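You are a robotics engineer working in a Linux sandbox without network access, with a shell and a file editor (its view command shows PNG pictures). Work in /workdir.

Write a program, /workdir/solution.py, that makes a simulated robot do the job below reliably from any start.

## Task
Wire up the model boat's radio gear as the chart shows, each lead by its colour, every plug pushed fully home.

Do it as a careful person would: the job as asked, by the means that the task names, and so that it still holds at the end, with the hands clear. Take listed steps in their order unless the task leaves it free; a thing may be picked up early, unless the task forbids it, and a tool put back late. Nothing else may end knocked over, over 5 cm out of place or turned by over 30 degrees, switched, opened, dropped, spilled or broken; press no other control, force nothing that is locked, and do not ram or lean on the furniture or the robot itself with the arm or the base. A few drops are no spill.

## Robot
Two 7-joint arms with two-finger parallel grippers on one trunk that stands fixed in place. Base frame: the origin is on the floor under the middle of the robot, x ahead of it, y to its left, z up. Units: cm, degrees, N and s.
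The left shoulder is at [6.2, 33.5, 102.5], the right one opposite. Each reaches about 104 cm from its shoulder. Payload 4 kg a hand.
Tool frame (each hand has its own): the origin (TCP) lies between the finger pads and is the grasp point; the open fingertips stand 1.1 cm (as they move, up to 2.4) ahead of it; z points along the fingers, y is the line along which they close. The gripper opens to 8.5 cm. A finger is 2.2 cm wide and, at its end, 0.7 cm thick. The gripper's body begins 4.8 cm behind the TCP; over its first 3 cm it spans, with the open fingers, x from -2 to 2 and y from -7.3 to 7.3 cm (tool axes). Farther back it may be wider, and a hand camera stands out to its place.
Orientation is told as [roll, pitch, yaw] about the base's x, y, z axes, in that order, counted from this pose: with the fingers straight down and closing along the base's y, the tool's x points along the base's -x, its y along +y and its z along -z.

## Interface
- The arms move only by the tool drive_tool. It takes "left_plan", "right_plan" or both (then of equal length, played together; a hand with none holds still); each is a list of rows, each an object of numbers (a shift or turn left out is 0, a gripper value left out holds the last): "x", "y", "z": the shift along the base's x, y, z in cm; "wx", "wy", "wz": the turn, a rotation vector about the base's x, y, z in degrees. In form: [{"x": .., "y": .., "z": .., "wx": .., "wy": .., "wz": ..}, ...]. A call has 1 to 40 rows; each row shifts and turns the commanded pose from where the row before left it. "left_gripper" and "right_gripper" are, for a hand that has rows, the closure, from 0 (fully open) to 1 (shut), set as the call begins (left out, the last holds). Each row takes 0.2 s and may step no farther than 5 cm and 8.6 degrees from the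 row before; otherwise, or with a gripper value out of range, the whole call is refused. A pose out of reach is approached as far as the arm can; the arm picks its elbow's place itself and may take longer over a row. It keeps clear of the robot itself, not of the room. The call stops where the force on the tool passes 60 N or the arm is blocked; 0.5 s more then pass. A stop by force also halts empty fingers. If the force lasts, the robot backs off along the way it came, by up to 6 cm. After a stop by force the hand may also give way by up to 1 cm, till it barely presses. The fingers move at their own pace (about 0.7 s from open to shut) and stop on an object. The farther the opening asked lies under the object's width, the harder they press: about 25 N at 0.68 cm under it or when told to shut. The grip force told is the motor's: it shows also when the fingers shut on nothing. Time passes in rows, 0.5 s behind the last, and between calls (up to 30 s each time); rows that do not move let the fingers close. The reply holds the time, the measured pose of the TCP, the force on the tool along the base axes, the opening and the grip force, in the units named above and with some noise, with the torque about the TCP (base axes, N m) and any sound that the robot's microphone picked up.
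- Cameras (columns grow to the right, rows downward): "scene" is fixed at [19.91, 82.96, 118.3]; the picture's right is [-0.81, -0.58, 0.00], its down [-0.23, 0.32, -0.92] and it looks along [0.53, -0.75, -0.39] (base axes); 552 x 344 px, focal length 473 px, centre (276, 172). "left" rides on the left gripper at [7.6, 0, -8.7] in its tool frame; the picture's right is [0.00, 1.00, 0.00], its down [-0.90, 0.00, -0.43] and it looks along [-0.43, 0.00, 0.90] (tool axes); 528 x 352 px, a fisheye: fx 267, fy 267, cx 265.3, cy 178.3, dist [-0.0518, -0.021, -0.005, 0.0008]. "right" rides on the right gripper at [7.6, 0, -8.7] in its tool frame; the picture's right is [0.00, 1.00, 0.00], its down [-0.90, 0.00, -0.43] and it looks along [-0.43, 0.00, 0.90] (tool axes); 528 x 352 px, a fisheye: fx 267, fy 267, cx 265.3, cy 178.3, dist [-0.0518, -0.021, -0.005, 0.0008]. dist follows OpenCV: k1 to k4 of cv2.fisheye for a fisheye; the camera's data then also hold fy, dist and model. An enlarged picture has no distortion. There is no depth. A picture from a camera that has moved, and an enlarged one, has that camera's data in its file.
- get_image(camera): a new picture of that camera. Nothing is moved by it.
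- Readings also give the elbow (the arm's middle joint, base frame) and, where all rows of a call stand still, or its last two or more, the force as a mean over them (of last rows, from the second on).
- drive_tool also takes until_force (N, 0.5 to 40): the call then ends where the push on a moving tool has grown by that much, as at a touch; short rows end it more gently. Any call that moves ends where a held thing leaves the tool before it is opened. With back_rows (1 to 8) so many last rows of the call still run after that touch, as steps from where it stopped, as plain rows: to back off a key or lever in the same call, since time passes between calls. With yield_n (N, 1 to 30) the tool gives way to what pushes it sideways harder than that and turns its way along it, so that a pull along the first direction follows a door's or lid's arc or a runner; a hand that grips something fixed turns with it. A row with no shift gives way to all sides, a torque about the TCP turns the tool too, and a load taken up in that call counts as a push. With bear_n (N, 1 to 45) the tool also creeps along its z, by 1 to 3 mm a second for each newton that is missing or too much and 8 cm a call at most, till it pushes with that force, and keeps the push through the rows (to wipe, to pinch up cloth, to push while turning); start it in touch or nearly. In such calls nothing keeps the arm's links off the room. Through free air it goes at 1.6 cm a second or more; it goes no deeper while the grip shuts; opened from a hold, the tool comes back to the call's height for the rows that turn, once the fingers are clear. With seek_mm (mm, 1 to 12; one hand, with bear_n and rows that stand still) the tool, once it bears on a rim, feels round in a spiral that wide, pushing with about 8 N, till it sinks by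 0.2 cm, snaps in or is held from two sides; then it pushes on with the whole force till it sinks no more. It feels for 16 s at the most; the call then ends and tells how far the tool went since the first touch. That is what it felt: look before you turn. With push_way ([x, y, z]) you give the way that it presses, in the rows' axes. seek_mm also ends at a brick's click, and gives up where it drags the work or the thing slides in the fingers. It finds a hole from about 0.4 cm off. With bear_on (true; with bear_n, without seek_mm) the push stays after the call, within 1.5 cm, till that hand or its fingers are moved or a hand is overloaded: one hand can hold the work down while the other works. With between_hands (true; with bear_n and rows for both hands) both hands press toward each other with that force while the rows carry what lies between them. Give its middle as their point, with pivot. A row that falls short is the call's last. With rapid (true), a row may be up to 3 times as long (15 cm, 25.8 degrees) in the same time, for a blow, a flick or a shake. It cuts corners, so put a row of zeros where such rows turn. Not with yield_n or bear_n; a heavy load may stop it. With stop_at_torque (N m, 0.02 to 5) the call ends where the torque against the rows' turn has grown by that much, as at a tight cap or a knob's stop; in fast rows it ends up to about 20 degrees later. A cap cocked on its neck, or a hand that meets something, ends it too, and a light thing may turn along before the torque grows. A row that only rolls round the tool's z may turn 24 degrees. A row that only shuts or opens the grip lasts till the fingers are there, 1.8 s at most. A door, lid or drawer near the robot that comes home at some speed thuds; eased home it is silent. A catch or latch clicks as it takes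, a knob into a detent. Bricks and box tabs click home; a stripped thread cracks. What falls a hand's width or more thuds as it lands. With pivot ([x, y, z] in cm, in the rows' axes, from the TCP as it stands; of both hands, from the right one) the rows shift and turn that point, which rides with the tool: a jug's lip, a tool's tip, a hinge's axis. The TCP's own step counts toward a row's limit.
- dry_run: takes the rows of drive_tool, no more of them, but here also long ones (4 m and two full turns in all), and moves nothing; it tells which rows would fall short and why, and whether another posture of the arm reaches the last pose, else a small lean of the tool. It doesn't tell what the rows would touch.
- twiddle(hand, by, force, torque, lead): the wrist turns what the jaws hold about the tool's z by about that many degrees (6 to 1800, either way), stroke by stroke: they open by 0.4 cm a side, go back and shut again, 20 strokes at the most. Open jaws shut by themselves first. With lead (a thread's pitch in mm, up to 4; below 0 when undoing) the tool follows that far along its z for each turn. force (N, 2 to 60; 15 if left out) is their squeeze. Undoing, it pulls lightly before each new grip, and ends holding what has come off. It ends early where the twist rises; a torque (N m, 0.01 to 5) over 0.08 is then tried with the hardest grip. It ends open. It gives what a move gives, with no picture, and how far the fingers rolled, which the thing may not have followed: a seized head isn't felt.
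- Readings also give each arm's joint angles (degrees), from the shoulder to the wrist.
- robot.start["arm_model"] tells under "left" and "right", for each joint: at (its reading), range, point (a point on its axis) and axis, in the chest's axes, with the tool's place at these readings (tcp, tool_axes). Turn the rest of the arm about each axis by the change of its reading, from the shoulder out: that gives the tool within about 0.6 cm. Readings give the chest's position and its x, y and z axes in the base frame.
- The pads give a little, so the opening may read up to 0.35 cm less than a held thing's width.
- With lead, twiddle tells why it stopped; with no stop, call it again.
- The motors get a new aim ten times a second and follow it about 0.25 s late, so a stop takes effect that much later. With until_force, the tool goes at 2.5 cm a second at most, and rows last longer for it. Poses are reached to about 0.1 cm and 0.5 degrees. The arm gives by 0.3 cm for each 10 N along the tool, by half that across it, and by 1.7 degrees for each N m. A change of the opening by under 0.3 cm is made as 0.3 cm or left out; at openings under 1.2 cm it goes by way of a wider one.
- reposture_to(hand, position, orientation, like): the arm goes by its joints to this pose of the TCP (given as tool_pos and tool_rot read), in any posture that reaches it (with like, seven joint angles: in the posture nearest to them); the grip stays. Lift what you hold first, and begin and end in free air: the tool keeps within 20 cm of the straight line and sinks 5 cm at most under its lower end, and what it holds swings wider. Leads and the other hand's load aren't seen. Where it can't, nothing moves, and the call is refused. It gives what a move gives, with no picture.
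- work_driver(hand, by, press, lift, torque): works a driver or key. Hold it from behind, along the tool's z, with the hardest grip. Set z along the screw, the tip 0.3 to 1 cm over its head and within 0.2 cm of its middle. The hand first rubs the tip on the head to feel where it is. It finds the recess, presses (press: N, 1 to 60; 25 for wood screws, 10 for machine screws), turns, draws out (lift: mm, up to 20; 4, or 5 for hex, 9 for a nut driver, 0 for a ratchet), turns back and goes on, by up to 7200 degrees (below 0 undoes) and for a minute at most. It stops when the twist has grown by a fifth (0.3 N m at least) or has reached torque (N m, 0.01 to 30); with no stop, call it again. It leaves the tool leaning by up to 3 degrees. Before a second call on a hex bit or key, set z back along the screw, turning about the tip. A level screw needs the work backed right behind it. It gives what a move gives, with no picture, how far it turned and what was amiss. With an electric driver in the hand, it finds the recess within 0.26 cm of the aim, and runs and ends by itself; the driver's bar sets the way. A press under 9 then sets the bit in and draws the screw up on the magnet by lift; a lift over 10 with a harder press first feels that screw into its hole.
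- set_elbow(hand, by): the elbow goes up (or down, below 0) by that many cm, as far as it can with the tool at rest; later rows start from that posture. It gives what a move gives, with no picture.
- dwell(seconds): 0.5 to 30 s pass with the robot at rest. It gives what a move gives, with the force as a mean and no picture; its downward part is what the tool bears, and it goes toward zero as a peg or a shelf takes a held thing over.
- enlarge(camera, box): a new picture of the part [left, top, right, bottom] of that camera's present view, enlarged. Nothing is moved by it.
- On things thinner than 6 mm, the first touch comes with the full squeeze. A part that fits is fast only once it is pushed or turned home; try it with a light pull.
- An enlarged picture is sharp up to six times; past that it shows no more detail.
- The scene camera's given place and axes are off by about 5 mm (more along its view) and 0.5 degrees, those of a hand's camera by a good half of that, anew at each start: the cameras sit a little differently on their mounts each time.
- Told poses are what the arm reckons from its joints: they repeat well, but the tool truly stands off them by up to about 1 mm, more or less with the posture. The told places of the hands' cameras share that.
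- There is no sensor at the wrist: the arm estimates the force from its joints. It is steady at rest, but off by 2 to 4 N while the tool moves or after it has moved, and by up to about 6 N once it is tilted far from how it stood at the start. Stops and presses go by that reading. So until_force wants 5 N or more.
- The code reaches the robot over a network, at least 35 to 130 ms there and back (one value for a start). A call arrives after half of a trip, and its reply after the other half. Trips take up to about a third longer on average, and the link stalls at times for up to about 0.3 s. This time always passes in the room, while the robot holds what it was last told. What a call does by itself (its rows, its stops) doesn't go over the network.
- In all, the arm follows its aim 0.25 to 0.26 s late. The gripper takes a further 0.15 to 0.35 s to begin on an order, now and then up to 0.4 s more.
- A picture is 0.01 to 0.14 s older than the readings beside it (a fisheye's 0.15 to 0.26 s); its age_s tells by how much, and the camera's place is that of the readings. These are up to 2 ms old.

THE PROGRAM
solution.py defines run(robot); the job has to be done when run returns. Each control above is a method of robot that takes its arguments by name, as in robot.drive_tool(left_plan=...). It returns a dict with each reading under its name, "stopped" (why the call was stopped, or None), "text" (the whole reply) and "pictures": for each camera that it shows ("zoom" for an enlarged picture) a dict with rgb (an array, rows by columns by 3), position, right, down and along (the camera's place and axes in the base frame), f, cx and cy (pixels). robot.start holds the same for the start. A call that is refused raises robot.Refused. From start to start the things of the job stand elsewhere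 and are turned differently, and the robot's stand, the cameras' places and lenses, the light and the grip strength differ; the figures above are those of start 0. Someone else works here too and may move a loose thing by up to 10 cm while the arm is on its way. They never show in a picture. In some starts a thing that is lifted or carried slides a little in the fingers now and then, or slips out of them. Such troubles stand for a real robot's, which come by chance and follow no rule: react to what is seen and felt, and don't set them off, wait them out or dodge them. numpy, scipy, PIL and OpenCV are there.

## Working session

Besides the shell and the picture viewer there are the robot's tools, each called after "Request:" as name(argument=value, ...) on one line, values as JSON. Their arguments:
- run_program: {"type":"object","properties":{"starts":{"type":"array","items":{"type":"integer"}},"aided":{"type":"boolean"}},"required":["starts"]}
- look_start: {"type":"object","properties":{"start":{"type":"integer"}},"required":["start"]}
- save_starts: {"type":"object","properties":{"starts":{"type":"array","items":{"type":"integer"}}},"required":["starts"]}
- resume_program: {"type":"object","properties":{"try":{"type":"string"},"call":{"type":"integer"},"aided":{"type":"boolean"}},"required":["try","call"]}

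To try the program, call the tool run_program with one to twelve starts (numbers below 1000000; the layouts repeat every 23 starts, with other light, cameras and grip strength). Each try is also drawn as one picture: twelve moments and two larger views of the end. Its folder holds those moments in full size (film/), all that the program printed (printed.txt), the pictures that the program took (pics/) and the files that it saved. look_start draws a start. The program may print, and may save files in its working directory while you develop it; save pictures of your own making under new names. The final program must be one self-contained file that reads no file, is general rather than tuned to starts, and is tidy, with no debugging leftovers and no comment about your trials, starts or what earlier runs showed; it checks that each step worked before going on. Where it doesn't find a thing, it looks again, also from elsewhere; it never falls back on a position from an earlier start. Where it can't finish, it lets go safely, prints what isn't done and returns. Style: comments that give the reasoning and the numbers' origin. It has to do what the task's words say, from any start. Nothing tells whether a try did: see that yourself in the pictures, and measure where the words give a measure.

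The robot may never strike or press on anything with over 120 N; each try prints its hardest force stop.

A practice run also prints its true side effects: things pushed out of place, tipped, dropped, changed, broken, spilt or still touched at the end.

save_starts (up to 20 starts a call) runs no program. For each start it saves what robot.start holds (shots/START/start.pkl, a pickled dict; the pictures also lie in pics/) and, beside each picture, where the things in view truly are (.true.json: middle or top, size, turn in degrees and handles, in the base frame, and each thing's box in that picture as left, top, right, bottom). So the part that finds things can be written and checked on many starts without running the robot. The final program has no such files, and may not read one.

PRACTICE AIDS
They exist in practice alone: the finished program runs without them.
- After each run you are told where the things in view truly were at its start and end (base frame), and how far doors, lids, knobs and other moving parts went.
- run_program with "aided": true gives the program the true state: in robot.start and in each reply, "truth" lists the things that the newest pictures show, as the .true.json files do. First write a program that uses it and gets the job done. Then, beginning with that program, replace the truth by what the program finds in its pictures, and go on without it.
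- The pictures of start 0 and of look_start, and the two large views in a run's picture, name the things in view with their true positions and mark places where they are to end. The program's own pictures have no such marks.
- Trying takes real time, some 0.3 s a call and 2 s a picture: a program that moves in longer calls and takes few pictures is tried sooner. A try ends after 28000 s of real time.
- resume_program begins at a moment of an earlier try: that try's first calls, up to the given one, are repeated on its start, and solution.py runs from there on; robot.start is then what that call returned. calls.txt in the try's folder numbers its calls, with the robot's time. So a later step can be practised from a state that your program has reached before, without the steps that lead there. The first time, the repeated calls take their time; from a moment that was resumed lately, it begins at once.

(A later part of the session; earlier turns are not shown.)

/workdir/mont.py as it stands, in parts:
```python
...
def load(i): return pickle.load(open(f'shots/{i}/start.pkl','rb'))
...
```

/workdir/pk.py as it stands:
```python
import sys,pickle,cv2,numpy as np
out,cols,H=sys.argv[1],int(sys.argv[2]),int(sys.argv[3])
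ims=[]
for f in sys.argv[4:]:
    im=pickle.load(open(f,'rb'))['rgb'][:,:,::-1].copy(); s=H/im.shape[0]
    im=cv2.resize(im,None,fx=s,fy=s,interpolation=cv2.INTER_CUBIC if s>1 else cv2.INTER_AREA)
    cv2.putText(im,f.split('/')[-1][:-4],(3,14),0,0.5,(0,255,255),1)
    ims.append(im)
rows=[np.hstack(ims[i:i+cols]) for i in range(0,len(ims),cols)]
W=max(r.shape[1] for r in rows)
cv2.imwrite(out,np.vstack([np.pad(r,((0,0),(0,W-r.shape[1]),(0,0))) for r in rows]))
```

Request:
run_program(starts=[0,1,2,3,4,5,6,7,8,9,10,11])

```text
start 0: the program ran to its end; ended at 16 s after 20 calls; force stops 0; side effects: none; picture: runs/008_start0/film.png
truly, at the start (base frame, cm): red lead middle [84.5, 35.9, 74.2]; red plug middle [75.3, 37.2, 74.6], turned -81.0 degrees; red plug middle [76.2, 31.7, 74.6], turned -81.0 degrees; orange lead middle [81.6, 45.1, 74.2]; orange plug middle [72.5, 47.4, 74.6], turned -87.0 degrees; orange plug middle [72.8, 41.8, 74.6], turned -87.0 degrees; blue lead middle [85.1, 23.4, 74.2]; blue plug middle [76.0, 26.9, 74.6], turned -75.0 degrees; blue plug middle [77.4, 21.6, 74.6], turned -75.0 degrees; yellow lead middle [87.5, -5.6, 74.2]; yellow plug middle [79.5, -2.0, 74.6], turned -63.0 degrees; yellow plug middle [82.0, -6.9, 74.6], turned -63.0 degrees; green lead middle [82.8, -16.4, 74.2]; green plug middle [73.2, -16.1, 74.6], turned -75.0 degrees; green plug middle [74.7, -21.4, 74.6], turned -75.0 degrees; white lead middle [84.9, 12.0, 74.2]
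truly, at the end (base frame, cm): red lead middle [84.5, 35.9, 74.2]; red plug middle [75.3, 37.2, 74.6], turned -81.0 degrees; red plug middle [76.2, 31.7, 74.6], turned -81.0 degrees; orange lead middle [81.6, 45.1, 74.2]; orange plug middle [72.5, 47.4, 74.6], turned -87.0 degrees; orange plug middle [72.8, 41.8, 74.6], turned -87.0 degrees; blue lead middle [85.1, 23.4, 74.2]; blue plug middle [76.0, 26.9, 74.6], turned -75.0 degrees; blue plug middle [77.4, 21.6, 74.6], turned -75.0 degrees; yellow lead middle [87.5, -5.6, 74.2]; yellow plug middle [79.5, -2.0, 74.6], turned -63.0 degrees; yellow plug middle [82.0, -6.9, 74.6], turned -63.0 degrees; green lead middle [82.8, -16.4, 74.2]; green plug middle [73.2, -16.1, 74.6], turned -75.0 degrees; green plug middle [74.7, -21.4, 74.6], turned -75.0 degrees; white lead middle [84.9, 12.0, 74.2]
2.5 None [59.98, 36.08, 96.04] [17.0, 38.3, 38.0, 74.1, -23.3, 75.3, -159.2] [60.01, -27.99, 95.95] [0.7, 35.9, -8.1, 72.5, 4.8, 72.0, 171.4] 1.4
8.4 None [60.0, 36.01, 96.01] [-5.7, 35.3, -4.6, 73.1, 3.2, 71.6, 0.9] [59.96, -27.98, 96.0] [23.5, 37.7, 34.0, 73.7, -20.9, 74.7, 10.3] 7.6
10.2 None [62.01, 36.11, 94.04] [-9.9, 23.2, -7.0, 108.8, 1.8, 16.3, 2.5] [62.0, -27.97, 94.07] [38.2, 27.1, 43.5, 109.7, -46.5, 23.4, 35.9] 8.6
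12.5 None [62.06, 15.97, 93.93] [35.4, 27.0, 17.4, 103.1, 10.3, 21.4, -30.7] [62.05, -48.01, 93.97] [1.3, 27.9, 31.8, 104.7, -56.2, 32.8, 67.7] 13.8
15.6 None [61.95, 49.86, 94.0] [-39.1, 28.5, -22.4, 102.3, -3.3, 21.2, 24.7] [62.09, -8.05, 93.96] [67.6, 40.9, 58.9, 96.6, -40.2, 33.2, 3.4] 16.7
20.686328411102295

start 1: the program ran to its end; ended at 14 s after 20 calls; force stops 0; side effects: none; picture: runs/008_start1/film.png
truly, at the start (base frame, cm): red lead middle [86.1, 18.4, 74.2]; red plug middle [79.5, 20.8, 74.6], turned -118.0 degrees; red plug middle [76.9, 15.9, 74.6], turned -118.0 degrees; orange lead middle [82.5, 40.0, 74.2]; orange plug middle [73.3, 38.0, 74.6], turned -61.0 degrees; orange plug middle [76.0, 33.2, 74.6], turned -61.0 degrees; blue lead middle [81.5, 7.2, 74.2]; blue plug middle [73.0, 11.1, 74.6], turned -98.0 degrees; blue plug middle [72.2, 5.7, 74.6], turned -98.0 degrees; yellow lead middle [88.0, -17.6, 74.2]; yellow plug middle [82.0, -13.2, 74.6], turned -115.0 degrees; yellow plug middle [79.6, -18.2, 74.6], turned -115.0 degrees; green lead middle [81.4, -29.1, 74.2]; green plug middle [72.3, -32.0, 74.6], turned -55.0 degrees; green plug middle [75.4, -36.6, 74.6], turned -55.0 degrees; white lead middle [86.9, -2.9, 74.2]
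truly, at the end (base frame, cm): red lead middle [86.1, 18.4, 74.2]; red plug middle [79.5, 20.8, 74.6], turned -118.0 degrees; red plug middle [76.9, 15.9, 74.6], turned -118.0 degrees; orange lead middle [82.5, 40.0, 74.2]; orange plug middle [73.3, 38.0, 74.6], turned -61.0 degrees; orange plug middle [76.0, 33.2, 74.6], turned -61.0 degrees; blue lead middle [81.5, 7.2, 74.2]; blue plug middle [73.0, 11.1, 74.6], turned -98.0 degrees; blue plug middle [72.2, 5.7, 74.6], turned -98.0 degrees; yellow lead middle [88.0, -17.6, 74.2]; yellow plug middle [82.0, -13.2, 74.6], turned -115.0 degrees; yellow plug middle [79.6, -18.2, 74.6], turned -115.0 degrees; green lead middle [81.4, -29.1, 74.2]; green plug middle [72.3, -32.0, 74.6], turned -55.0 degrees; green plug middle [75.4, -36.6, 74.6], turned -55.0 degrees; white lead middle [86.9, -2.9, 74.2]
2.2 None [59.92, 36.01, 95.9] [141.5, -55.9, 101.1, 75.0, 54.2, 89.6, 147.1] [60.04, -28.01, 95.92] [-14.3, 40.8, -37.8, 71.8, 24.3, 75.3, 157.4] 1.7
7.5 None [59.93, 36.01, 95.95] [154.3, -39.3, 142.3, 74.3, 23.8, 74.2, -12.3] [60.05, -27.96, 95.97] [8.1, 35.3, 5.1, 73.0, -3.0, 71.6, -2.9] 7.6
9.2 None [62.01, 35.99, 94.06] [140.8, -28.4, 135.9, 110.2, 49.7, 22.4, -38.1] [62.01, -28.0, 94.07] [13.3, 23.0, 8.3, 108.6, 1.3, 17.1, -7.9] 8.7
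11.2 None [62.04, 16.15, 93.91] [166.7, -34.9, 129.4, 104.2, 70.3, 41.7, -76.7] [61.93, -47.94, 94.0] [-33.7, 27.0, -17.8, 104.0, -7.5, 19.9, 26.3] 12.9
13.9 None [62.04, 49.95, 94.16] [113.1, -43.1, 112.7, 104.1, 59.4, 34.2, -26.4] [62.12, -8.12, 93.97] [48.7, 31.9, 25.2, 96.0, 6.0, 26.5, -35.0] 15.8
19.60082745552063

start 2: the program ran to its end; ended at 15 s after 20 calls; force stops 0; side effects: none; picture: runs/008_start2/film.png
truly, at the start (base frame, cm): red lead middle [86.1, 14.7, 74.2]; red plug middle [76.9, 13.2, 74.6], turned -63.0 degrees; red plug middle [79.4, 8.2, 74.6], turned -63.0 degrees; orange lead middle [81.0, 22.3, 74.2]; orange plug middle [72.1, 25.3, 74.6], turned -92.0 degrees; orange plug middle [71.9, 19.8, 74.6], turned -92.0 degrees; blue lead middle [80.4, -6.0, 74.2]; blue plug middle [73.2, 0.0, 74.6], turned -113.0 degrees; blue plug middle [71.0, -5.1, 74.6], turned -113.0 degrees; yellow lead middle [91.3, -31.7, 75.3]; yellow plug middle [85.4, -23.8, 74.6], turned -118.0 degrees; yellow plug middle [82.9, -28.6, 74.6], turned -118.0 degrees; green lead middle [81.6, -34.6, 74.2]; green plug middle [72.7, -31.0, 74.6], turned -95.0 degrees; green plug middle [72.2, -36.5, 74.6], turned -96.0 degrees; white lead middle [84.8, -10.0, 74.3]
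truly, at the end (base frame, cm): red lead middle [86.1, 14.7, 74.2]; red plug middle [76.9, 13.2, 74.6], turned -63.0 degrees; red plug middle [79.4, 8.2, 74.6], turned -63.0 degrees; orange lead middle [81.0, 22.3, 74.2]; orange plug middle [72.1, 25.3, 74.6], turned -92.0 degrees; orange plug middle [71.9, 19.8, 74.6], turned -92.0 degrees; blue lead middle [80.4, -6.0, 74.2]; blue plug middle [73.2, 0.0, 74.6], turned -113.0 degrees; blue plug middle [71.0, -5.1, 74.6], turned -113.0 degrees; yellow lead middle [91.3, -31.7, 75.3]; yellow plug middle [85.4, -23.8, 74.6], turned -118.0 degrees; yellow plug middle [82.9, -28.6, 74.6], turned -118.0 degrees; green lead middle [81.6, -34.6, 74.2]; green plug middle [72.7, -31.0, 74.6], turned -95.0 degrees; green plug middle [72.2, -36.5, 74.6], turned -96.0 degrees; white lead middle [84.8, -10.0, 74.3]
1.8 None [60.01, 36.06, 96.01] [-18.6, 38.4, -28.5, 72.2, 17.8, 73.7, 170.4] [59.92, -28.0, 95.99] [-19.3, 44.3, -49.9, 71.7, 33.0, 78.4, 151.5] 0.9
7.3 None [59.99, 36.03, 96.01] [4.8, 35.4, 14.8, 73.6, -9.0, 72.2, 10.0] [59.97, -28.06, 96.01] [1.9, 35.7, -5.7, 72.6, 3.5, 72.0, -7.9] 4.8
9.0 None [62.0, 35.99, 94.01] [9.8, 23.3, 19.3, 109.4, -33.6, 19.5, 35.0] [61.97, -28.01, 93.98] [6.1, 23.1, -1.2, 108.8, 15.2, 16.8, -20.6] 5.5
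10.8 None [62.03, 16.02, 94.02] [51.6, 30.5, 41.7, 103.5, -24.5, 23.4, 0.6] [62.08, -47.96, 94.04] [-39.5, 28.5, -26.5, 103.3, 6.3, 20.2, 13.8] 8.2
14.3 None [61.97, 49.99, 94.03] [-16.3, 26.4, 9.9, 102.9, -40.1, 26.8, 56.6] [62.0, -8.13, 93.98] [40.5, 30.6, 12.7, 95.9, 20.8, 27.9, -47.5] 10.2
12.02014970779419

start 3: the program ran to its end; ended at 15 s after 20 calls; force stops 0; side effects: none; picture: runs/008_start3/film.png
truly, at the start (base frame, cm): red lead middle [87.3, 19.4, 74.3]; red plug middle [79.0, 20.9, 74.6], turned -81.0 degrees; red plug middle [79.8, 15.4, 74.6], turned -81.0 degrees; orange lead middle [86.4, 29.2, 74.2]; orange plug middle [80.8, 36.7, 74.6], turned -126.0 degrees; orange plug middle [77.5, 32.2, 74.6], turned -126.0 degrees; blue lead middle [82.3, 5.8, 74.2]; blue plug middle [74.5, 11.0, 74.6], turned -106.0 degrees; blue plug middle [72.9, 5.7, 74.6], turned -106.0 degrees; yellow lead middle [82.2, -12.3, 74.2]; yellow plug middle [72.7, -13.9, 74.6], turned -64.0 degrees; yellow plug middle [75.2, -18.9, 74.6], turned -64.0 degrees; green lead middle [81.5, -25.1, 74.2]; green plug middle [72.0, -23.5, 74.6], turned -83.0 degrees; green plug middle [72.7, -29.0, 74.6], turned -83.0 degrees; white lead middle [81.3, -2.7, 74.2]
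truly, at the end (base frame, cm): red lead middle [87.3, 19.4, 74.3]; red plug middle [79.0, 20.9, 74.6], turned -81.0 degrees; red plug middle [79.8, 15.4, 74.6], turned -81.0 degrees; orange lead middle [86.4, 29.2, 74.2]; orange plug middle [80.8, 36.7, 74.6], turned -126.0 degrees; orange plug middle [77.5, 32.2, 74.6], turned -126.0 degrees; blue lead middle [82.3, 5.8, 74.2]; blue plug middle [74.5, 11.0, 74.6], turned -106.0 degrees; blue plug middle [72.9, 5.7, 74.6], turned -106.0 degrees; yellow lead middle [82.2, -12.3, 74.2]; yellow plug middle [72.7, -13.9, 74.6], turned -64.0 degrees; yellow plug middle [75.2, -18.9, 74.6], turned -64.0 degrees; green lead middle [81.5, -25.1, 74.2]; green plug middle [72.0, -23.5, 74.6], turned -83.0 degrees; green plug middle [72.7, -29.0, 74.6], turned -83.0 degrees; white lead middle [81.3, -2.7, 74.2]
2.8 None [59.96, 36.02, 96.0] [-33.2, 51.3, -67.7, 71.9, 46.5, 84.9, 151.2] [59.96, -27.97, 96.04] [-11.2, 39.1, -31.2, 72.0, 19.8, 74.2, 160.4] 1.4
8.8 None [60.05, 36.02, 96.0] [-17.6, 38.1, -26.6, 72.3, 16.6, 73.3, -8.7] [60.0, -28.0, 96.01] [12.0, 35.4, 12.6, 73.3, -7.9, 72.0, 0.8] 8.2
10.4 None [61.98, 36.01, 94.04] [-29.8, 27.4, -35.2, 108.1, 42.5, 21.2, -34.3] [62.02, -27.97, 93.94] [18.1, 23.3, 14.8, 108.9, -8.3, 16.9, 1.1] 9.6
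12.3 None [61.97, 15.98, 93.97] [7.9, 28.6, -21.9, 102.0, 50.6, 30.6, -64.9] [62.02, -47.97, 94.05] [-28.3, 26.2, -10.2, 103.9, -17.8, 20.8, 35.3] 14.1
14.9 None [61.99, 49.98, 93.97] [-55.0, 35.5, -48.2, 101.6, 37.3, 25.4, -10.4] [62.06, -8.08, 94.0] [53.1, 32.9, 32.0, 96.2, -2.4, 26.6, -28.1] 17.2
20.49888038635254

start 4: the program ran to its end; ended at 15 s after 20 calls; force stops 0; side effects: none; picture: runs/008_start4/film.png
truly, at the start (base frame, cm): red lead middle [86.4, 25.2, 74.2]; red plug middle [78.3, 25.3, 74.6], turned -86.0 degrees; red plug middle [78.7, 19.8, 74.6], turned -86.0 degrees; orange lead middle [81.0, 35.9, 74.2]; orange plug middle [74.7, 42.8, 74.6], turned -120.0 degrees; orange plug middle [71.9, 37.9, 74.6], turned -120.0 degrees; blue lead middle [86.3, 13.5, 74.2]; blue plug middle [78.3, 16.0, 74.6], turned -97.0 degrees; blue plug middle [77.7, 10.6, 74.6], turned -97.0 degrees; yellow lead middle [80.7, -15.2, 74.2]; yellow plug middle [72.5, -10.3, 74.6], turned -104.0 degrees; yellow plug middle [71.1, -15.6, 74.6], turned -105.0 degrees; green lead middle [90.6, -21.5, 74.2]; green plug middle [81.1, -22.5, 74.6], turned -67.0 degrees; green plug middle [83.3, -27.6, 74.6], turned -67.0 degrees; white lead middle [81.1, -0.2, 74.2]
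truly, at the end (base frame, cm): red lead middle [86.4, 25.2, 74.2]; red plug middle [78.3, 25.3, 74.6], turned -86.0 degrees; red plug middle [78.7, 19.8, 74.6], turned -86.0 degrees; orange lead middle [81.0, 35.9, 74.2]; orange plug middle [74.7, 42.8, 74.6], turned -120.0 degrees; orange plug middle [71.9, 37.9, 74.6], turned -120.0 degrees; blue lead middle [86.3, 13.5, 74.2]; blue plug middle [78.3, 16.0, 74.6], turned -97.0 degrees; blue plug middle [77.7, 10.6, 74.6], turned -97.0 degrees; yellow lead middle [80.7, -15.2, 74.2]; yellow plug middle [72.5, -10.3, 74.6], turned -104.0 degrees; yellow plug middle [71.1, -15.6, 74.6], turned -105.0 degrees; green lead middle [90.6, -21.5, 74.2]; green plug middle [81.1, -22.5, 74.6], turned -67.0 degrees; green plug middle [83.3, -27.6, 74.6], turned -67.0 degrees; white lead middle [81.1, -0.2, 74.2]
2.2 None [60.0, 36.1, 96.0] [22.3, 41.3, 49.6, 74.3, -30.9, 78.1, -153.7] [60.03, -27.99, 96.0] [-5.0, 37.1, -18.6, 72.1, 11.5, 72.8, 166.4] 1.6
7.9 None [59.95, 36.08, 96.01] [-0.3, 35.1, 5.5, 73.4, -3.3, 71.7, 5.8] [59.99, -27.99, 95.98] [18.4, 36.4, 24.4, 73.5, -15.1, 73.2, 5.9] 8.4
9.6 None [61.99, 35.97, 93.99] [-4.3, 22.8, 0.2, 109.1, -8.4, 16.4, 12.1] [62.06, -28.06, 94.0] [32.2, 25.3, 34.4, 109.6, -35.6, 19.8, 26.0] 9.6
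11.8 None [62.07, 16.08, 93.99] [40.4, 27.6, 24.7, 103.2, 0.3, 21.3, -21.4] [61.99, -47.87, 94.03] [-7.1, 26.0, 19.0, 104.9, -47.1, 27.4, 60.4] 14.3
14.7 None [61.89, 49.88, 94.05] [-34.1, 27.4, -15.3, 102.5, -12.9, 21.6, 33.5] [61.98, -8.08, 93.96] [64.4, 37.9, 51.6, 96.8, -30.0, 29.8, -4.9] 17.9
22.947156190872192

start 5: the program ran to its end; ended at 15 s after 20 calls; force stops 0; side effects: none; picture: runs/008_start5/film.png
truly, at the start (base frame, cm): red lead middle [82.4, 23.7, 74.2]; red plug middle [73.1, 22.6, 74.6], turned -66.0 degrees; red plug middle [75.3, 17.5, 74.6], turned -66.0 degrees; orange lead middle [84.4, 29.1, 74.4]; orange plug middle [76.4, 34.0, 74.6], turned -104.0 degrees; orange plug middle [75.1, 28.6, 74.6], turned -104.0 degrees; blue lead middle [84.1, 7.6, 74.2]; blue plug middle [74.7, 6.7, 74.6], turned -67.0 degrees; blue plug middle [76.9, 1.6, 74.6], turned -67.0 degrees; yellow lead middle [90.3, -21.7, 74.2]; yellow plug middle [86.5, -17.2, 74.6], turned -98.0 degrees; yellow plug middle [85.8, -22.7, 74.6], turned -98.0 degrees; green lead middle [82.7, -42.8, 74.2]; green plug middle [76.0, -36.0, 74.6], turned -118.0 degrees; green plug middle [73.3, -40.9, 74.6], turned -118.0 degrees; white lead middle [85.7, -10.4, 74.2]
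truly, at the end (base frame, cm): red lead middle [82.4, 23.7, 74.2]; red plug middle [73.1, 22.6, 74.6], turned -66.0 degrees; red plug middle [75.3, 17.5, 74.6], turned -66.0 degrees; orange lead middle [84.4, 29.1, 74.4]; orange plug middle [76.4, 34.0, 74.6], turned -104.0 degrees; orange plug middle [75.1, 28.6, 74.6], turned -104.0 degrees; blue lead middle [84.1, 7.6, 74.2]; blue plug middle [74.7, 6.7, 74.6], turned -67.0 degrees; blue plug middle [76.9, 1.6, 74.6], turned -67.0 degrees; yellow lead middle [90.3, -21.7, 74.2]; yellow plug middle [86.5, -17.2, 74.6], turned -98.0 degrees; yellow plug middle [85.8, -22.7, 74.6], turned -98.0 degrees; green lead middle [82.7, -42.8, 74.2]; green plug middle [76.0, -36.0, 74.6], turned -118.0 degrees; green plug middle [73.3, -40.9, 74.6], turned -118.0 degrees; white lead middle [85.7, -10.4, 74.2]
2.4 None [60.02, 36.01, 95.99] [-19.4, 38.8, -30.4, 72.3, 19.3, 73.8, 169.3] [60.01, -27.99, 95.99] [-19.0, 44.2, -49.5, 71.6, 32.8, 78.3, 151.4] 1.7
8.5 None [60.05, 36.08, 96.02] [3.9, 35.4, 13.0, 73.3, -7.6, 72.3, 8.8] [59.99, -28.01, 95.99] [2.3, 35.7, -5.4, 72.5, 3.4, 72.1, -7.8] 8.7
10.0 None [61.98, 35.94, 93.97] [8.6, 23.2, 17.5, 109.5, -31.6, 18.8, 33.1] [62.05, -27.98, 94.05] [5.9, 23.1, -1.4, 108.4, 14.2, 17.2, -19.7] 9.7
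12.0 None [62.0, 15.98, 94.09] [51.0, 30.2, 40.6, 103.7, -22.7, 23.0, -1.2] [61.93, -48.04, 93.89] [-39.4, 28.5, -26.1, 103.4, 5.4, 20.2, 14.6] 14.6
14.9 None [61.98, 50.02, 93.97] [-18.2, 26.5, 7.4, 102.9, -38.3, 26.1, 55.2] [62.09, -7.99, 93.97] [40.9, 30.9, 13.3, 95.4, 19.8, 28.3, -46.9] 18.2
22.877273082733154

start 6: the program ran to its end; ended at 15 s after 20 calls; force stops 0; side effects: none; picture: runs/008_start6/film.png
truly, at the start (base frame, cm): red lead middle [82.6, 17.3, 74.4]; red plug middle [73.3, 16.1, 74.6], turned -66.0 degrees; red plug middle [75.6, 11.0, 74.6], turned -65.0 degrees; orange lead middle [80.4, 24.5, 74.2]; orange plug middle [73.6, 30.9, 74.6], turned -116.0 degrees; orange plug middle [71.2, 25.9, 74.6], turned -116.0 degrees; blue lead middle [86.5, -1.8, 74.2]; blue plug middle [77.9, -0.6, 74.6], turned -81.0 degrees; blue plug middle [78.8, -6.1, 74.6], turned -81.0 degrees; yellow lead middle [91.4, -15.0, 77.5]; yellow plug middle [83.5, -15.8, 74.6], turned -72.0 degrees; yellow plug middle [85.2, -21.1, 74.6], turned -72.0 degrees; green lead middle [84.9, -31.2, 74.2]; green plug middle [75.8, -28.1, 74.6], turned -92.0 degrees; green plug middle [75.7, -33.7, 74.6], turned -92.0 degrees; white lead middle [80.5, -18.7, 74.2]
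truly, at the end (base frame, cm): red lead middle [82.6, 17.3, 74.4]; red plug middle [73.3, 16.1, 74.6], turned -66.0 degrees; red plug middle [75.6, 11.0, 74.6], turned -65.0 degrees; orange lead middle [80.4, 24.5, 74.2]; orange plug middle [73.6, 30.9, 74.6], turned -116.0 degrees; orange plug middle [71.2, 25.9, 74.6], turned -116.0 degrees; blue lead middle [86.5, -1.8, 74.2]; blue plug middle [77.9, -0.6, 74.6], turned -81.0 degrees; blue plug middle [78.8, -6.1, 74.6], turned -81.0 degrees; yellow lead middle [91.4, -15.0, 77.5]; yellow plug middle [83.5, -15.8, 74.6], turned -72.0 degrees; yellow plug middle [85.2, -21.1, 74.6], turned -72.0 degrees; green lead middle [84.9, -31.2, 74.2]; green plug middle [75.8, -28.1, 74.6], turned -92.0 degrees; green plug middle [75.7, -33.7, 74.6], turned -92.0 degrees; white lead middle [80.5, -18.7, 74.2]
1.9 None [59.97, 36.13, 95.98] [-21.5, 39.7, -34.3, 72.2, 21.7, 74.5, 167.8] [60.07, -27.95, 95.98] [-22.1, 47.9, -58.9, 71.2, 39.9, 81.7, 147.0] 1.6
7.8 None [59.92, 35.82, 95.93] [1.4, 35.0, 8.2, 73.8, -5.0, 71.5, 6.5] [60.07, -28.0, 96.03] [-4.3, 36.8, -17.2, 72.1, 10.4, 72.6, -12.9] 8.0
9.5 None [61.99, 35.93, 94.07] [-1.0, 22.6, 4.5, 109.3, -14.6, 16.6, 17.3] [61.96, -27.95, 93.96] [-6.8, 24.5, -18.7, 108.4, 37.5, 19.8, -40.6] 9.7
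11.9 None [62.06, 16.07, 94.05] [43.2, 28.0, 28.7, 103.5, -5.2, 21.2, -16.9] [62.05, -47.98, 94.06] [-48.3, 31.8, -40.1, 103.0, 27.2, 22.2, -4.3] 14.4
14.8 None [61.94, 49.99, 94.0] [-31.4, 27.1, -11.2, 102.6, -18.5, 22.0, 38.0] [61.99, -8.06, 93.9] [26.3, 31.1, -8.8, 95.3, 42.1, 33.0, -64.7] 17.3
20.78159213066101

start 7: the program ran to its end; ended at 15 s after 20 calls; force stops 0; side effects: none; picture: runs/008_start7/film.png
truly, at the start (base frame, cm): red lead middle [86.1, 31.3, 74.2]; red plug middle [77.7, 31.1, 74.6], turned -56.0 degrees; red plug middle [80.8, 26.5, 74.6], turned -56.0 degrees; orange lead middle [82.6, 44.2, 74.2]; orange plug middle [73.3, 43.2, 74.6], turned -66.0 degrees; orange plug middle [75.5, 38.1, 74.6], turned -66.0 degrees; blue lead middle [85.4, 17.7, 74.2]; blue plug middle [77.9, 19.4, 74.6], turned -102.0 degrees; blue plug middle [76.8, 14.0, 74.6], turned -102.0 degrees; yellow lead middle [80.3, -15.0, 74.2]; yellow plug middle [73.7, -8.1, 74.6], turned -119.0 degrees; yellow plug middle [71.0, -12.9, 74.6], turned -119.0 degrees; green lead middle [79.9, -29.5, 74.2]; green plug middle [74.4, -21.8, 74.6], turned -128.0 degrees; green plug middle [71.0, -26.2, 74.6], turned -128.0 degrees; white lead middle [87.0, 3.9, 74.2]
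truly, at the end (base frame, cm): red lead middle [86.1, 31.3, 74.2]; red plug middle [77.7, 31.1, 74.6], turned -56.0 degrees; red plug middle [80.8, 26.5, 74.6], turned -56.0 degrees; orange lead middle [82.6, 44.2, 74.2]; orange plug middle [73.3, 43.2, 74.6], turned -66.0 degrees; orange plug middle [75.5, 38.1, 74.6], turned -66.0 degrees; blue lead middle [85.4, 17.7, 74.2]; blue plug middle [77.9, 19.4, 74.6], turned -102.0 degrees; blue plug middle [76.8, 14.0, 74.6], turned -102.0 degrees; yellow lead middle [80.3, -15.0, 74.2]; yellow plug middle [73.7, -8.1, 74.6], turned -119.0 degrees; yellow plug middle [71.0, -12.9, 74.6], turned -119.0 degrees; green lead middle [79.9, -29.5, 74.2]; green plug middle [74.4, -21.8, 74.6], turned -128.0 degrees; green plug middle [71.0, -26.2, 74.6], turned -128.0 degrees; white lead middle [87.0, 3.9, 74.2]
2.2 None [60.06, 35.99, 95.96] [24.9, 43.2, 55.9, 74.5, -35.2, 79.9, -150.6] [59.95, -28.07, 95.99] [-9.1, 38.1, -26.4, 72.3, 16.6, 73.3, 162.8] 1.4
7.7 None [60.03, 36.0, 95.97] [3.6, 35.3, 12.3, 73.5, -7.3, 72.0, 9.2] [59.96, -28.04, 96.02] [14.3, 35.7, 16.7, 73.2, -10.1, 72.7, 2.1] 8.4
9.3 None [61.95, 36.05, 93.99] [8.9, 23.1, 17.7, 109.5, -30.5, 18.9, 32.1] [61.95, -28.04, 94.03] [20.4, 23.4, 18.0, 109.1, -13.4, 17.2, 5.6] 9.3
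11.3 None [62.02, 15.9, 94.01] [50.6, 30.2, 40.0, 103.5, -22.3, 23.0, -1.0] [62.05, -47.94, 93.98] [-24.8, 26.0, -5.5, 103.8, -22.6, 21.8, 39.2] 13.9
14.7 None [62.12, 49.94, 94.05] [-17.6, 26.5, 7.9, 102.7, -38.3, 26.1, 55.3] [62.06, -8.23, 93.94] [55.1, 33.6, 35.8, 96.3, -9.0, 26.9, -22.2] 17.6
22.344340085983276

start 8: the program ran to its end; ended at 15 s after 20 calls; force stops 0; side effects: none; picture: runs/008_start8/film.png
truly, at the start (base frame, cm): red lead middle [84.4, 28.0, 74.3]; red plug middle [76.7, 28.2, 74.6], turned -86.0 degrees; red plug middle [77.1, 22.8, 74.6], turned -85.0 degrees; orange lead middle [84.9, 30.8, 74.3]; orange plug middle [79.0, 38.0, 74.6], turned -123.0 degrees; orange plug middle [75.9, 33.3, 74.7], turned -123.0 degrees; blue lead middle [85.2, 13.8, 74.2]; blue plug middle [78.6, 17.5, 74.6], turned -119.0 degrees; blue plug middle [75.9, 12.6, 74.6], turned -119.0 degrees; yellow lead middle [91.4, -4.8, 78.2]; yellow plug middle [84.8, 0.1, 74.6], turned -101.0 degrees; yellow plug middle [83.8, -5.3, 74.6], turned -101.0 degrees; green lead middle [84.1, -20.3, 74.2]; green plug middle [74.6, -20.6, 74.6], turned -72.0 degrees; green plug middle [76.3, -25.9, 74.6], turned -72.0 degrees; white lead middle [84.4, -5.4, 74.2]
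truly, at the end (base frame, cm): red lead middle [84.4, 28.0, 74.3]; red plug middle [76.7, 28.2, 74.6], turned -86.0 degrees; red plug middle [77.1, 22.8, 74.6], turned -85.0 degrees; orange lead middle [84.9, 30.8, 74.3]; orange plug middle [79.0, 38.0, 74.6], turned -123.0 degrees; orange plug middle [75.9, 33.3, 74.7], turned -123.0 degrees; blue lead middle [85.2, 13.8, 74.2]; blue plug middle [78.6, 17.5, 74.6], turned -119.0 degrees; blue plug middle [75.9, 12.6, 74.6], turned -119.0 degrees; yellow lead middle [91.4, -4.8, 78.2]; yellow plug middle [84.8, 0.1, 74.6], turned -101.0 degrees; yellow plug middle [83.8, -5.3, 74.6], turned -101.0 degrees; green lead middle [84.1, -20.3, 74.2]; green plug middle [74.6, -20.6, 74.6], turned -72.0 degrees; green plug middle [76.3, -25.9, 74.6], turned -72.0 degrees; white lead middle [84.4, -5.4, 74.2]
1.7 None [60.01, 36.02, 96.01] [16.7, 38.3, 37.3, 74.0, -22.8, 75.2, -159.6] [60.02, -28.04, 95.94] [-14.3, 40.7, -37.4, 71.8, 23.9, 75.2, 157.7] 1.6
7.2 None [59.94, 36.04, 95.97] [-6.0, 35.5, -5.1, 73.0, 3.4, 71.7, 0.9] [60.06, -27.95, 96.0] [8.3, 35.3, 5.4, 72.9, -3.2, 71.8, -3.1] 7.7
8.8 None [62.09, 35.99, 94.07] [-9.9, 23.3, -7.2, 108.5, 2.1, 16.6, 2.5] [61.9, -28.12, 93.94] [13.7, 23.0, 8.8, 109.2, 1.4, 16.3, -8.2] 8.6
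11.2 None [62.02, 15.95, 93.95] [34.8, 26.8, 16.6, 103.1, 10.6, 21.5, -30.5] [61.97, -47.95, 94.02] [-33.1, 26.9, -17.3, 103.9, -7.3, 20.0, 25.8] 13.5
14.8 None [62.06, 49.85, 93.98] [-38.5, 28.6, -22.0, 102.0, -3.0, 21.3, 24.5] [62.03, -8.06, 94.08] [48.4, 31.6, 24.8, 96.0, 6.4, 26.8, -35.4] 17.4
22.126586198806763

start 9: the program ran to its end; ended at 15 s after 20 calls; force stops 0; side effects: none; picture: runs/008_start9/film.png
truly, at the start (base frame, cm): red lead middle [83.9, 14.0, 74.2]; red plug middle [74.9, 16.6, 74.6], turned -89.0 degrees; red plug middle [75.0, 11.0, 74.6], turned -89.0 degrees; orange lead middle [82.6, 27.9, 74.2]; orange plug middle [74.3, 32.1, 74.6], turned -99.0 degrees; orange plug middle [73.4, 26.7, 74.6], turned -100.0 degrees; blue lead middle [81.1, 0.7, 74.2]; blue plug middle [73.2, 5.8, 74.6], turned -106.0 degrees; blue plug middle [71.7, 0.4, 74.6], turned -106.0 degrees; yellow lead middle [81.4, -24.1, 74.2]; yellow plug middle [73.1, -19.5, 74.6], turned -102.0 degrees; yellow plug middle [71.9, -24.9, 74.6], turned -102.0 degrees; green lead middle [85.9, -41.4, 74.2]; green plug middle [79.1, -34.6, 74.6], turned -118.0 degrees; green plug middle [76.5, -39.5, 74.6], turned -118.0 degrees; white lead middle [83.0, -15.2, 74.2]
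truly, at the end (base frame, cm): red lead middle [83.9, 14.0, 74.2]; red plug middle [74.9, 16.6, 74.6], turned -89.0 degrees; red plug middle [75.0, 11.0, 74.6], turned -89.0 degrees; orange lead middle [82.6, 27.9, 74.2]; orange plug middle [74.3, 32.1, 74.6], turned -99.0 degrees; orange plug middle [73.4, 26.7, 74.6], turned -100.0 degrees; blue lead middle [81.1, 0.7, 74.2]; blue plug middle [73.2, 5.8, 74.6], turned -106.0 degrees; blue plug middle [71.7, 0.4, 74.6], turned -106.0 degrees; yellow lead middle [81.4, -24.1, 74.2]; yellow plug middle [73.1, -19.5, 74.6], turned -102.0 degrees; yellow plug middle [71.9, -24.9, 74.6], turned -102.0 degrees; green lead middle [85.9, -41.4, 74.2]; green plug middle [79.1, -34.6, 74.6], turned -118.0 degrees; green plug middle [76.5, -39.5, 74.6], turned -118.0 degrees; white lead middle [83.0, -15.2, 74.2]
1.7 None [60.0, 36.05, 96.03] [-21.6, 40.0, -35.0, 71.8, 22.2, 75.1, 167.4] [60.05, -28.01, 96.06] [-14.4, 40.7, -37.7, 71.8, 24.0, 75.3, 157.6] 1.0
7.5 None [60.09, 36.04, 96.02] [0.7, 35.3, 7.4, 73.2, -4.6, 71.9, 6.7] [59.97, -27.99, 96.04] [8.0, 35.2, 5.1, 73.1, -3.1, 71.7, -2.9] 5.0
9.1 None [61.91, 35.93, 94.06] [-3.5, 22.7, 1.3, 109.2, -10.3, 16.6, 13.7] [62.02, -27.96, 93.94] [13.1, 23.1, 8.1, 108.8, 1.4, 16.6, -8.0] 5.6
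11.4 None [62.14, 16.05, 94.0] [42.2, 28.0, 27.4, 103.2, -3.8, 21.4, -17.9] [62.01, -47.93, 94.01] [-33.3, 27.1, -17.5, 103.7, -7.3, 20.2, 25.8] 8.4
14.3 None [61.98, 50.01, 93.95] [-33.0, 27.4, -13.3, 102.7, -16.7, 21.5, 36.8] [62.07, -8.11, 94.0] [48.4, 31.8, 24.7, 95.9, 6.7, 26.8, -35.7] 10.2
12.434356212615967

start 10: the program ran to its end; ended at 15 s after 20 calls; force stops 0; side effects: none; picture: runs/008_start10/film.png
truly, at the start (base frame, cm): red lead middle [84.8, 30.8, 74.2]; red plug middle [75.5, 31.5, 74.6], turned -77.0 degrees; red plug middle [76.8, 26.1, 74.6], turned -77.0 degrees; orange lead middle [81.5, 41.3, 74.2]; orange plug middle [72.2, 41.4, 74.6], turned -74.0 degrees; orange plug middle [73.7, 36.1, 74.6], turned -74.0 degrees; blue lead middle [81.0, 16.3, 74.2]; blue plug middle [71.6, 15.8, 74.6], turned -70.0 degrees; blue plug middle [73.6, 10.6, 74.6], turned -70.0 degrees; yellow lead middle [89.3, -13.5, 74.2]; yellow plug middle [83.0, -11.2, 74.6], turned -98.0 degrees; yellow plug middle [82.3, -16.7, 74.6], turned -98.0 degrees; green lead middle [80.5, -29.3, 74.2]; green plug middle [73.8, -22.4, 74.6], turned -118.0 degrees; green plug middle [71.1, -27.3, 74.6], turned -119.0 degrees; white lead middle [87.0, 0.2, 74.2]
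truly, at the end (base frame, cm): red lead middle [84.8, 30.8, 74.2]; red plug middle [75.5, 31.5, 74.6], turned -77.0 degrees; red plug middle [76.8, 26.1, 74.6], turned -77.0 degrees; orange lead middle [81.5, 41.3, 74.2]; orange plug middle [72.2, 41.4, 74.6], turned -74.0 degrees; orange plug middle [73.7, 36.1, 74.6], turned -74.0 degrees; blue lead middle [81.0, 16.3, 74.2]; blue plug middle [71.6, 15.8, 74.6], turned -70.0 degrees; blue plug middle [73.6, 10.6, 74.6], turned -70.0 degrees; yellow lead middle [89.3, -13.5, 74.2]; yellow plug middle [83.0, -11.2, 74.6], turned -98.0 degrees; yellow plug middle [82.3, -16.7, 74.6], turned -98.0 degrees; green lead middle [80.5, -29.3, 74.2]; green plug middle [73.8, -22.4, 74.6], turned -118.0 degrees; green plug middle [71.1, -27.3, 74.6], turned -119.0 degrees; white lead middle [87.0, 0.2, 74.2]
1.9 None [60.05, 35.93, 95.99] [-25.9, 42.6, -45.2, 72.0, 29.5, 76.9, 162.2] [60.01, -27.99, 95.98] [-10.8, 38.9, -30.2, 72.0, 19.0, 74.0, 161.0] 1.0
7.5 None [59.98, 36.0, 95.92] [-4.3, 35.3, -1.5, 73.2, 0.7, 71.6, 2.6] [60.0, -27.94, 95.96] [12.8, 35.4, 13.5, 73.5, -8.1, 71.9, 0.5] 4.9
9.1 None [62.07, 35.98, 94.07] [-8.2, 23.0, -4.8, 108.8, -1.7, 16.3, 5.8] [62.01, -28.04, 93.97] [18.6, 23.2, 15.4, 109.2, -9.1, 16.6, 1.6] 5.6
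11.1 None [62.06, 15.97, 94.06] [36.9, 27.0, 19.6, 103.2, 6.9, 21.3, -27.5] [62.01, -47.93, 94.15] [-27.7, 26.0, -9.6, 104.0, -18.0, 20.8, 35.3] 8.4
14.7 None [62.0, 49.93, 93.94] [-37.3, 28.2, -20.0, 102.3, -6.2, 21.1, 27.2] [61.98, -8.23, 93.92] [53.8, 33.0, 33.3, 96.6, -4.8, 26.3, -25.9] 10.6
12.987322807312012

start 11: the program ran to its end; ended at 15 s after 20 calls; force stops 0; side effects: none; picture: runs/008_start11/film.png
truly, at the start (base frame, cm): red lead middle [87.8, 6.4, 75.7]; red plug middle [80.9, 12.6, 74.6], turned -108.0 degrees; red plug middle [79.2, 7.3, 74.6], turned -108.0 degrees; orange lead middle [76.7, 35.9, 74.2]; orange plug middle [67.7, 33.3, 74.6], turned -57.0 degrees; orange plug middle [70.8, 28.7, 74.6], turned -57.0 degrees; blue lead middle [81.7, 12.6, 74.2]; blue plug middle [72.8, 15.7, 74.6], turned -93.0 degrees; blue plug middle [72.6, 10.2, 74.6], turned -93.0 degrees; yellow lead middle [85.7, -31.1, 74.2]; yellow plug middle [76.7, -27.5, 74.6], turned -96.0 degrees; yellow plug middle [76.6, -33.1, 74.6], turned -94.0 degrees; green lead middle [83.6, -42.5, 74.2]; green plug middle [75.5, -37.5, 74.6], turned -105.0 degrees; green plug middle [74.1, -42.9, 74.6], turned -105.0 degrees; white lead middle [84.9, -17.2, 74.2]
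truly, at the end (base frame, cm): red lead middle [87.8, 6.4, 75.7]; red plug middle [80.9, 12.6, 74.6], turned -108.0 degrees; red plug middle [79.2, 7.3, 74.6], turned -108.0 degrees; orange lead middle [76.7, 35.9, 74.2]; orange plug middle [67.7, 33.3, 74.6], turned -57.0 degrees; orange plug middle [70.8, 28.7, 74.6], turned -57.0 degrees; blue lead middle [81.7, 12.6, 74.2]; blue plug middle [72.8, 15.7, 74.6], turned -93.0 degrees; blue plug middle [72.6, 10.2, 74.6], turned -93.0 degrees; yellow lead middle [85.7, -31.1, 74.2]; yellow plug middle [76.7, -27.5, 74.6], turned -96.0 degrees; yellow plug middle [76.6, -33.1, 74.6], turned -94.0 degrees; green lead middle [83.6, -42.5, 74.2]; green plug middle [75.5, -37.5, 74.6], turned -105.0 degrees; green plug middle [74.1, -42.9, 74.6], turned -105.0 degrees; white lead middle [84.9, -17.2, 74.2]
3.0 None [60.07, 35.93, 96.08] [-16.6, 37.7, -24.8, 72.2, 15.5, 73.3, 171.9] [60.02, -27.95, 96.04] [-22.2, 47.5, -58.7, 71.6, 39.6, 81.2, 147.0] 1.1
9.1 None [59.97, 36.03, 96.04] [6.5, 35.5, 18.0, 73.9, -11.1, 72.3, 11.5] [60.02, -27.9, 96.09] [-2.8, 36.6, -15.1, 72.1, 9.7, 72.7, -12.6] 5.0
10.7 None [62.0, 35.98, 93.94] [12.0, 23.5, 21.9, 109.9, -36.7, 19.4, 37.3] [61.95, -28.08, 93.94] [-7.5, 24.7, -19.7, 108.3, 38.5, 20.2, -41.8] 5.7
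12.5 None [62.05, 15.98, 93.99] [53.1, 31.2, 43.7, 103.7, -26.6, 23.5, 1.8] [62.02, -47.98, 94.0] [-48.2, 31.8, -40.1, 103.2, 28.2, 22.1, -5.8] 8.5
15.2 None [62.11, 49.92, 94.04] [-14.1, 26.6, 12.9, 103.1, -43.1, 27.3, 58.8] [62.04, -7.88, 93.98] [25.5, 31.3, -10.3, 94.8, 42.8, 33.9, -65.6] 10.4
12.593242168426514
```

```bash
cd /workdir; ls runs/008_start0/*.pkl | xargs -n1 basename | tr '\n' ' '; R=runs/008_start; python3 pk.py v/a.png 4 400 ${R}11/p005* ${R}11/p006* ${R}11/p010* ${R}11/p012* ${R}6/p007* ${R}6/p008* ${R}6/p010* ${R}6/p012* ${R}8/p013* ${R}8/p014* ${R}8/p006* ${R}8/p012*; python3 -c "
import pickle
for n in ('013','014'):
  p=pickle.load(open('runs/008_start8/p%s_right.pkl'%n,'rb')); print({k:v for k,v in p.items() if k not in('rgb','state')},p['rgb'].shape)"
```

```text
p000_scene.pkl p001_left.pkl p002_left.pkl p003_right.pkl p004_right.pkl p005_left.pkl p006_left.pkl p007_right.pkl p008_right.pkl p009_left.pkl p010_left.pkl p011_right.pkl p012_right.pkl p013_right.pkl p014_right.pkl {'position': array([ 63.95,  -7.98, 105.51]), 'right': array([-2.8e-03, -1.0e+00,  3.0e-04]), 'down': array([-0.9936,  0.0028, -0.1136]), 'along': array([ 1.136e-01, -6.000e-04, -9.936e-01]), 'f': 123.1, 'cx': 263.8, 'cy': 263.8, 'age_s': 0.226} (528, 528, 3)
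{'position': array([ 63.95,  -7.97, 105.51]), 'right': array([-2.7e-03, -1.0e+00,  4.0e-04]), 'down': array([-0.9936,  0.0026, -0.1137]), 'along': array([ 1.137e-01, -7.000e-04, -9.936e-01]), 'f': 194.3, 'cx': 416.5, 'cy': 416.5, 'age_s': 0.227} (528, 528, 3)
```

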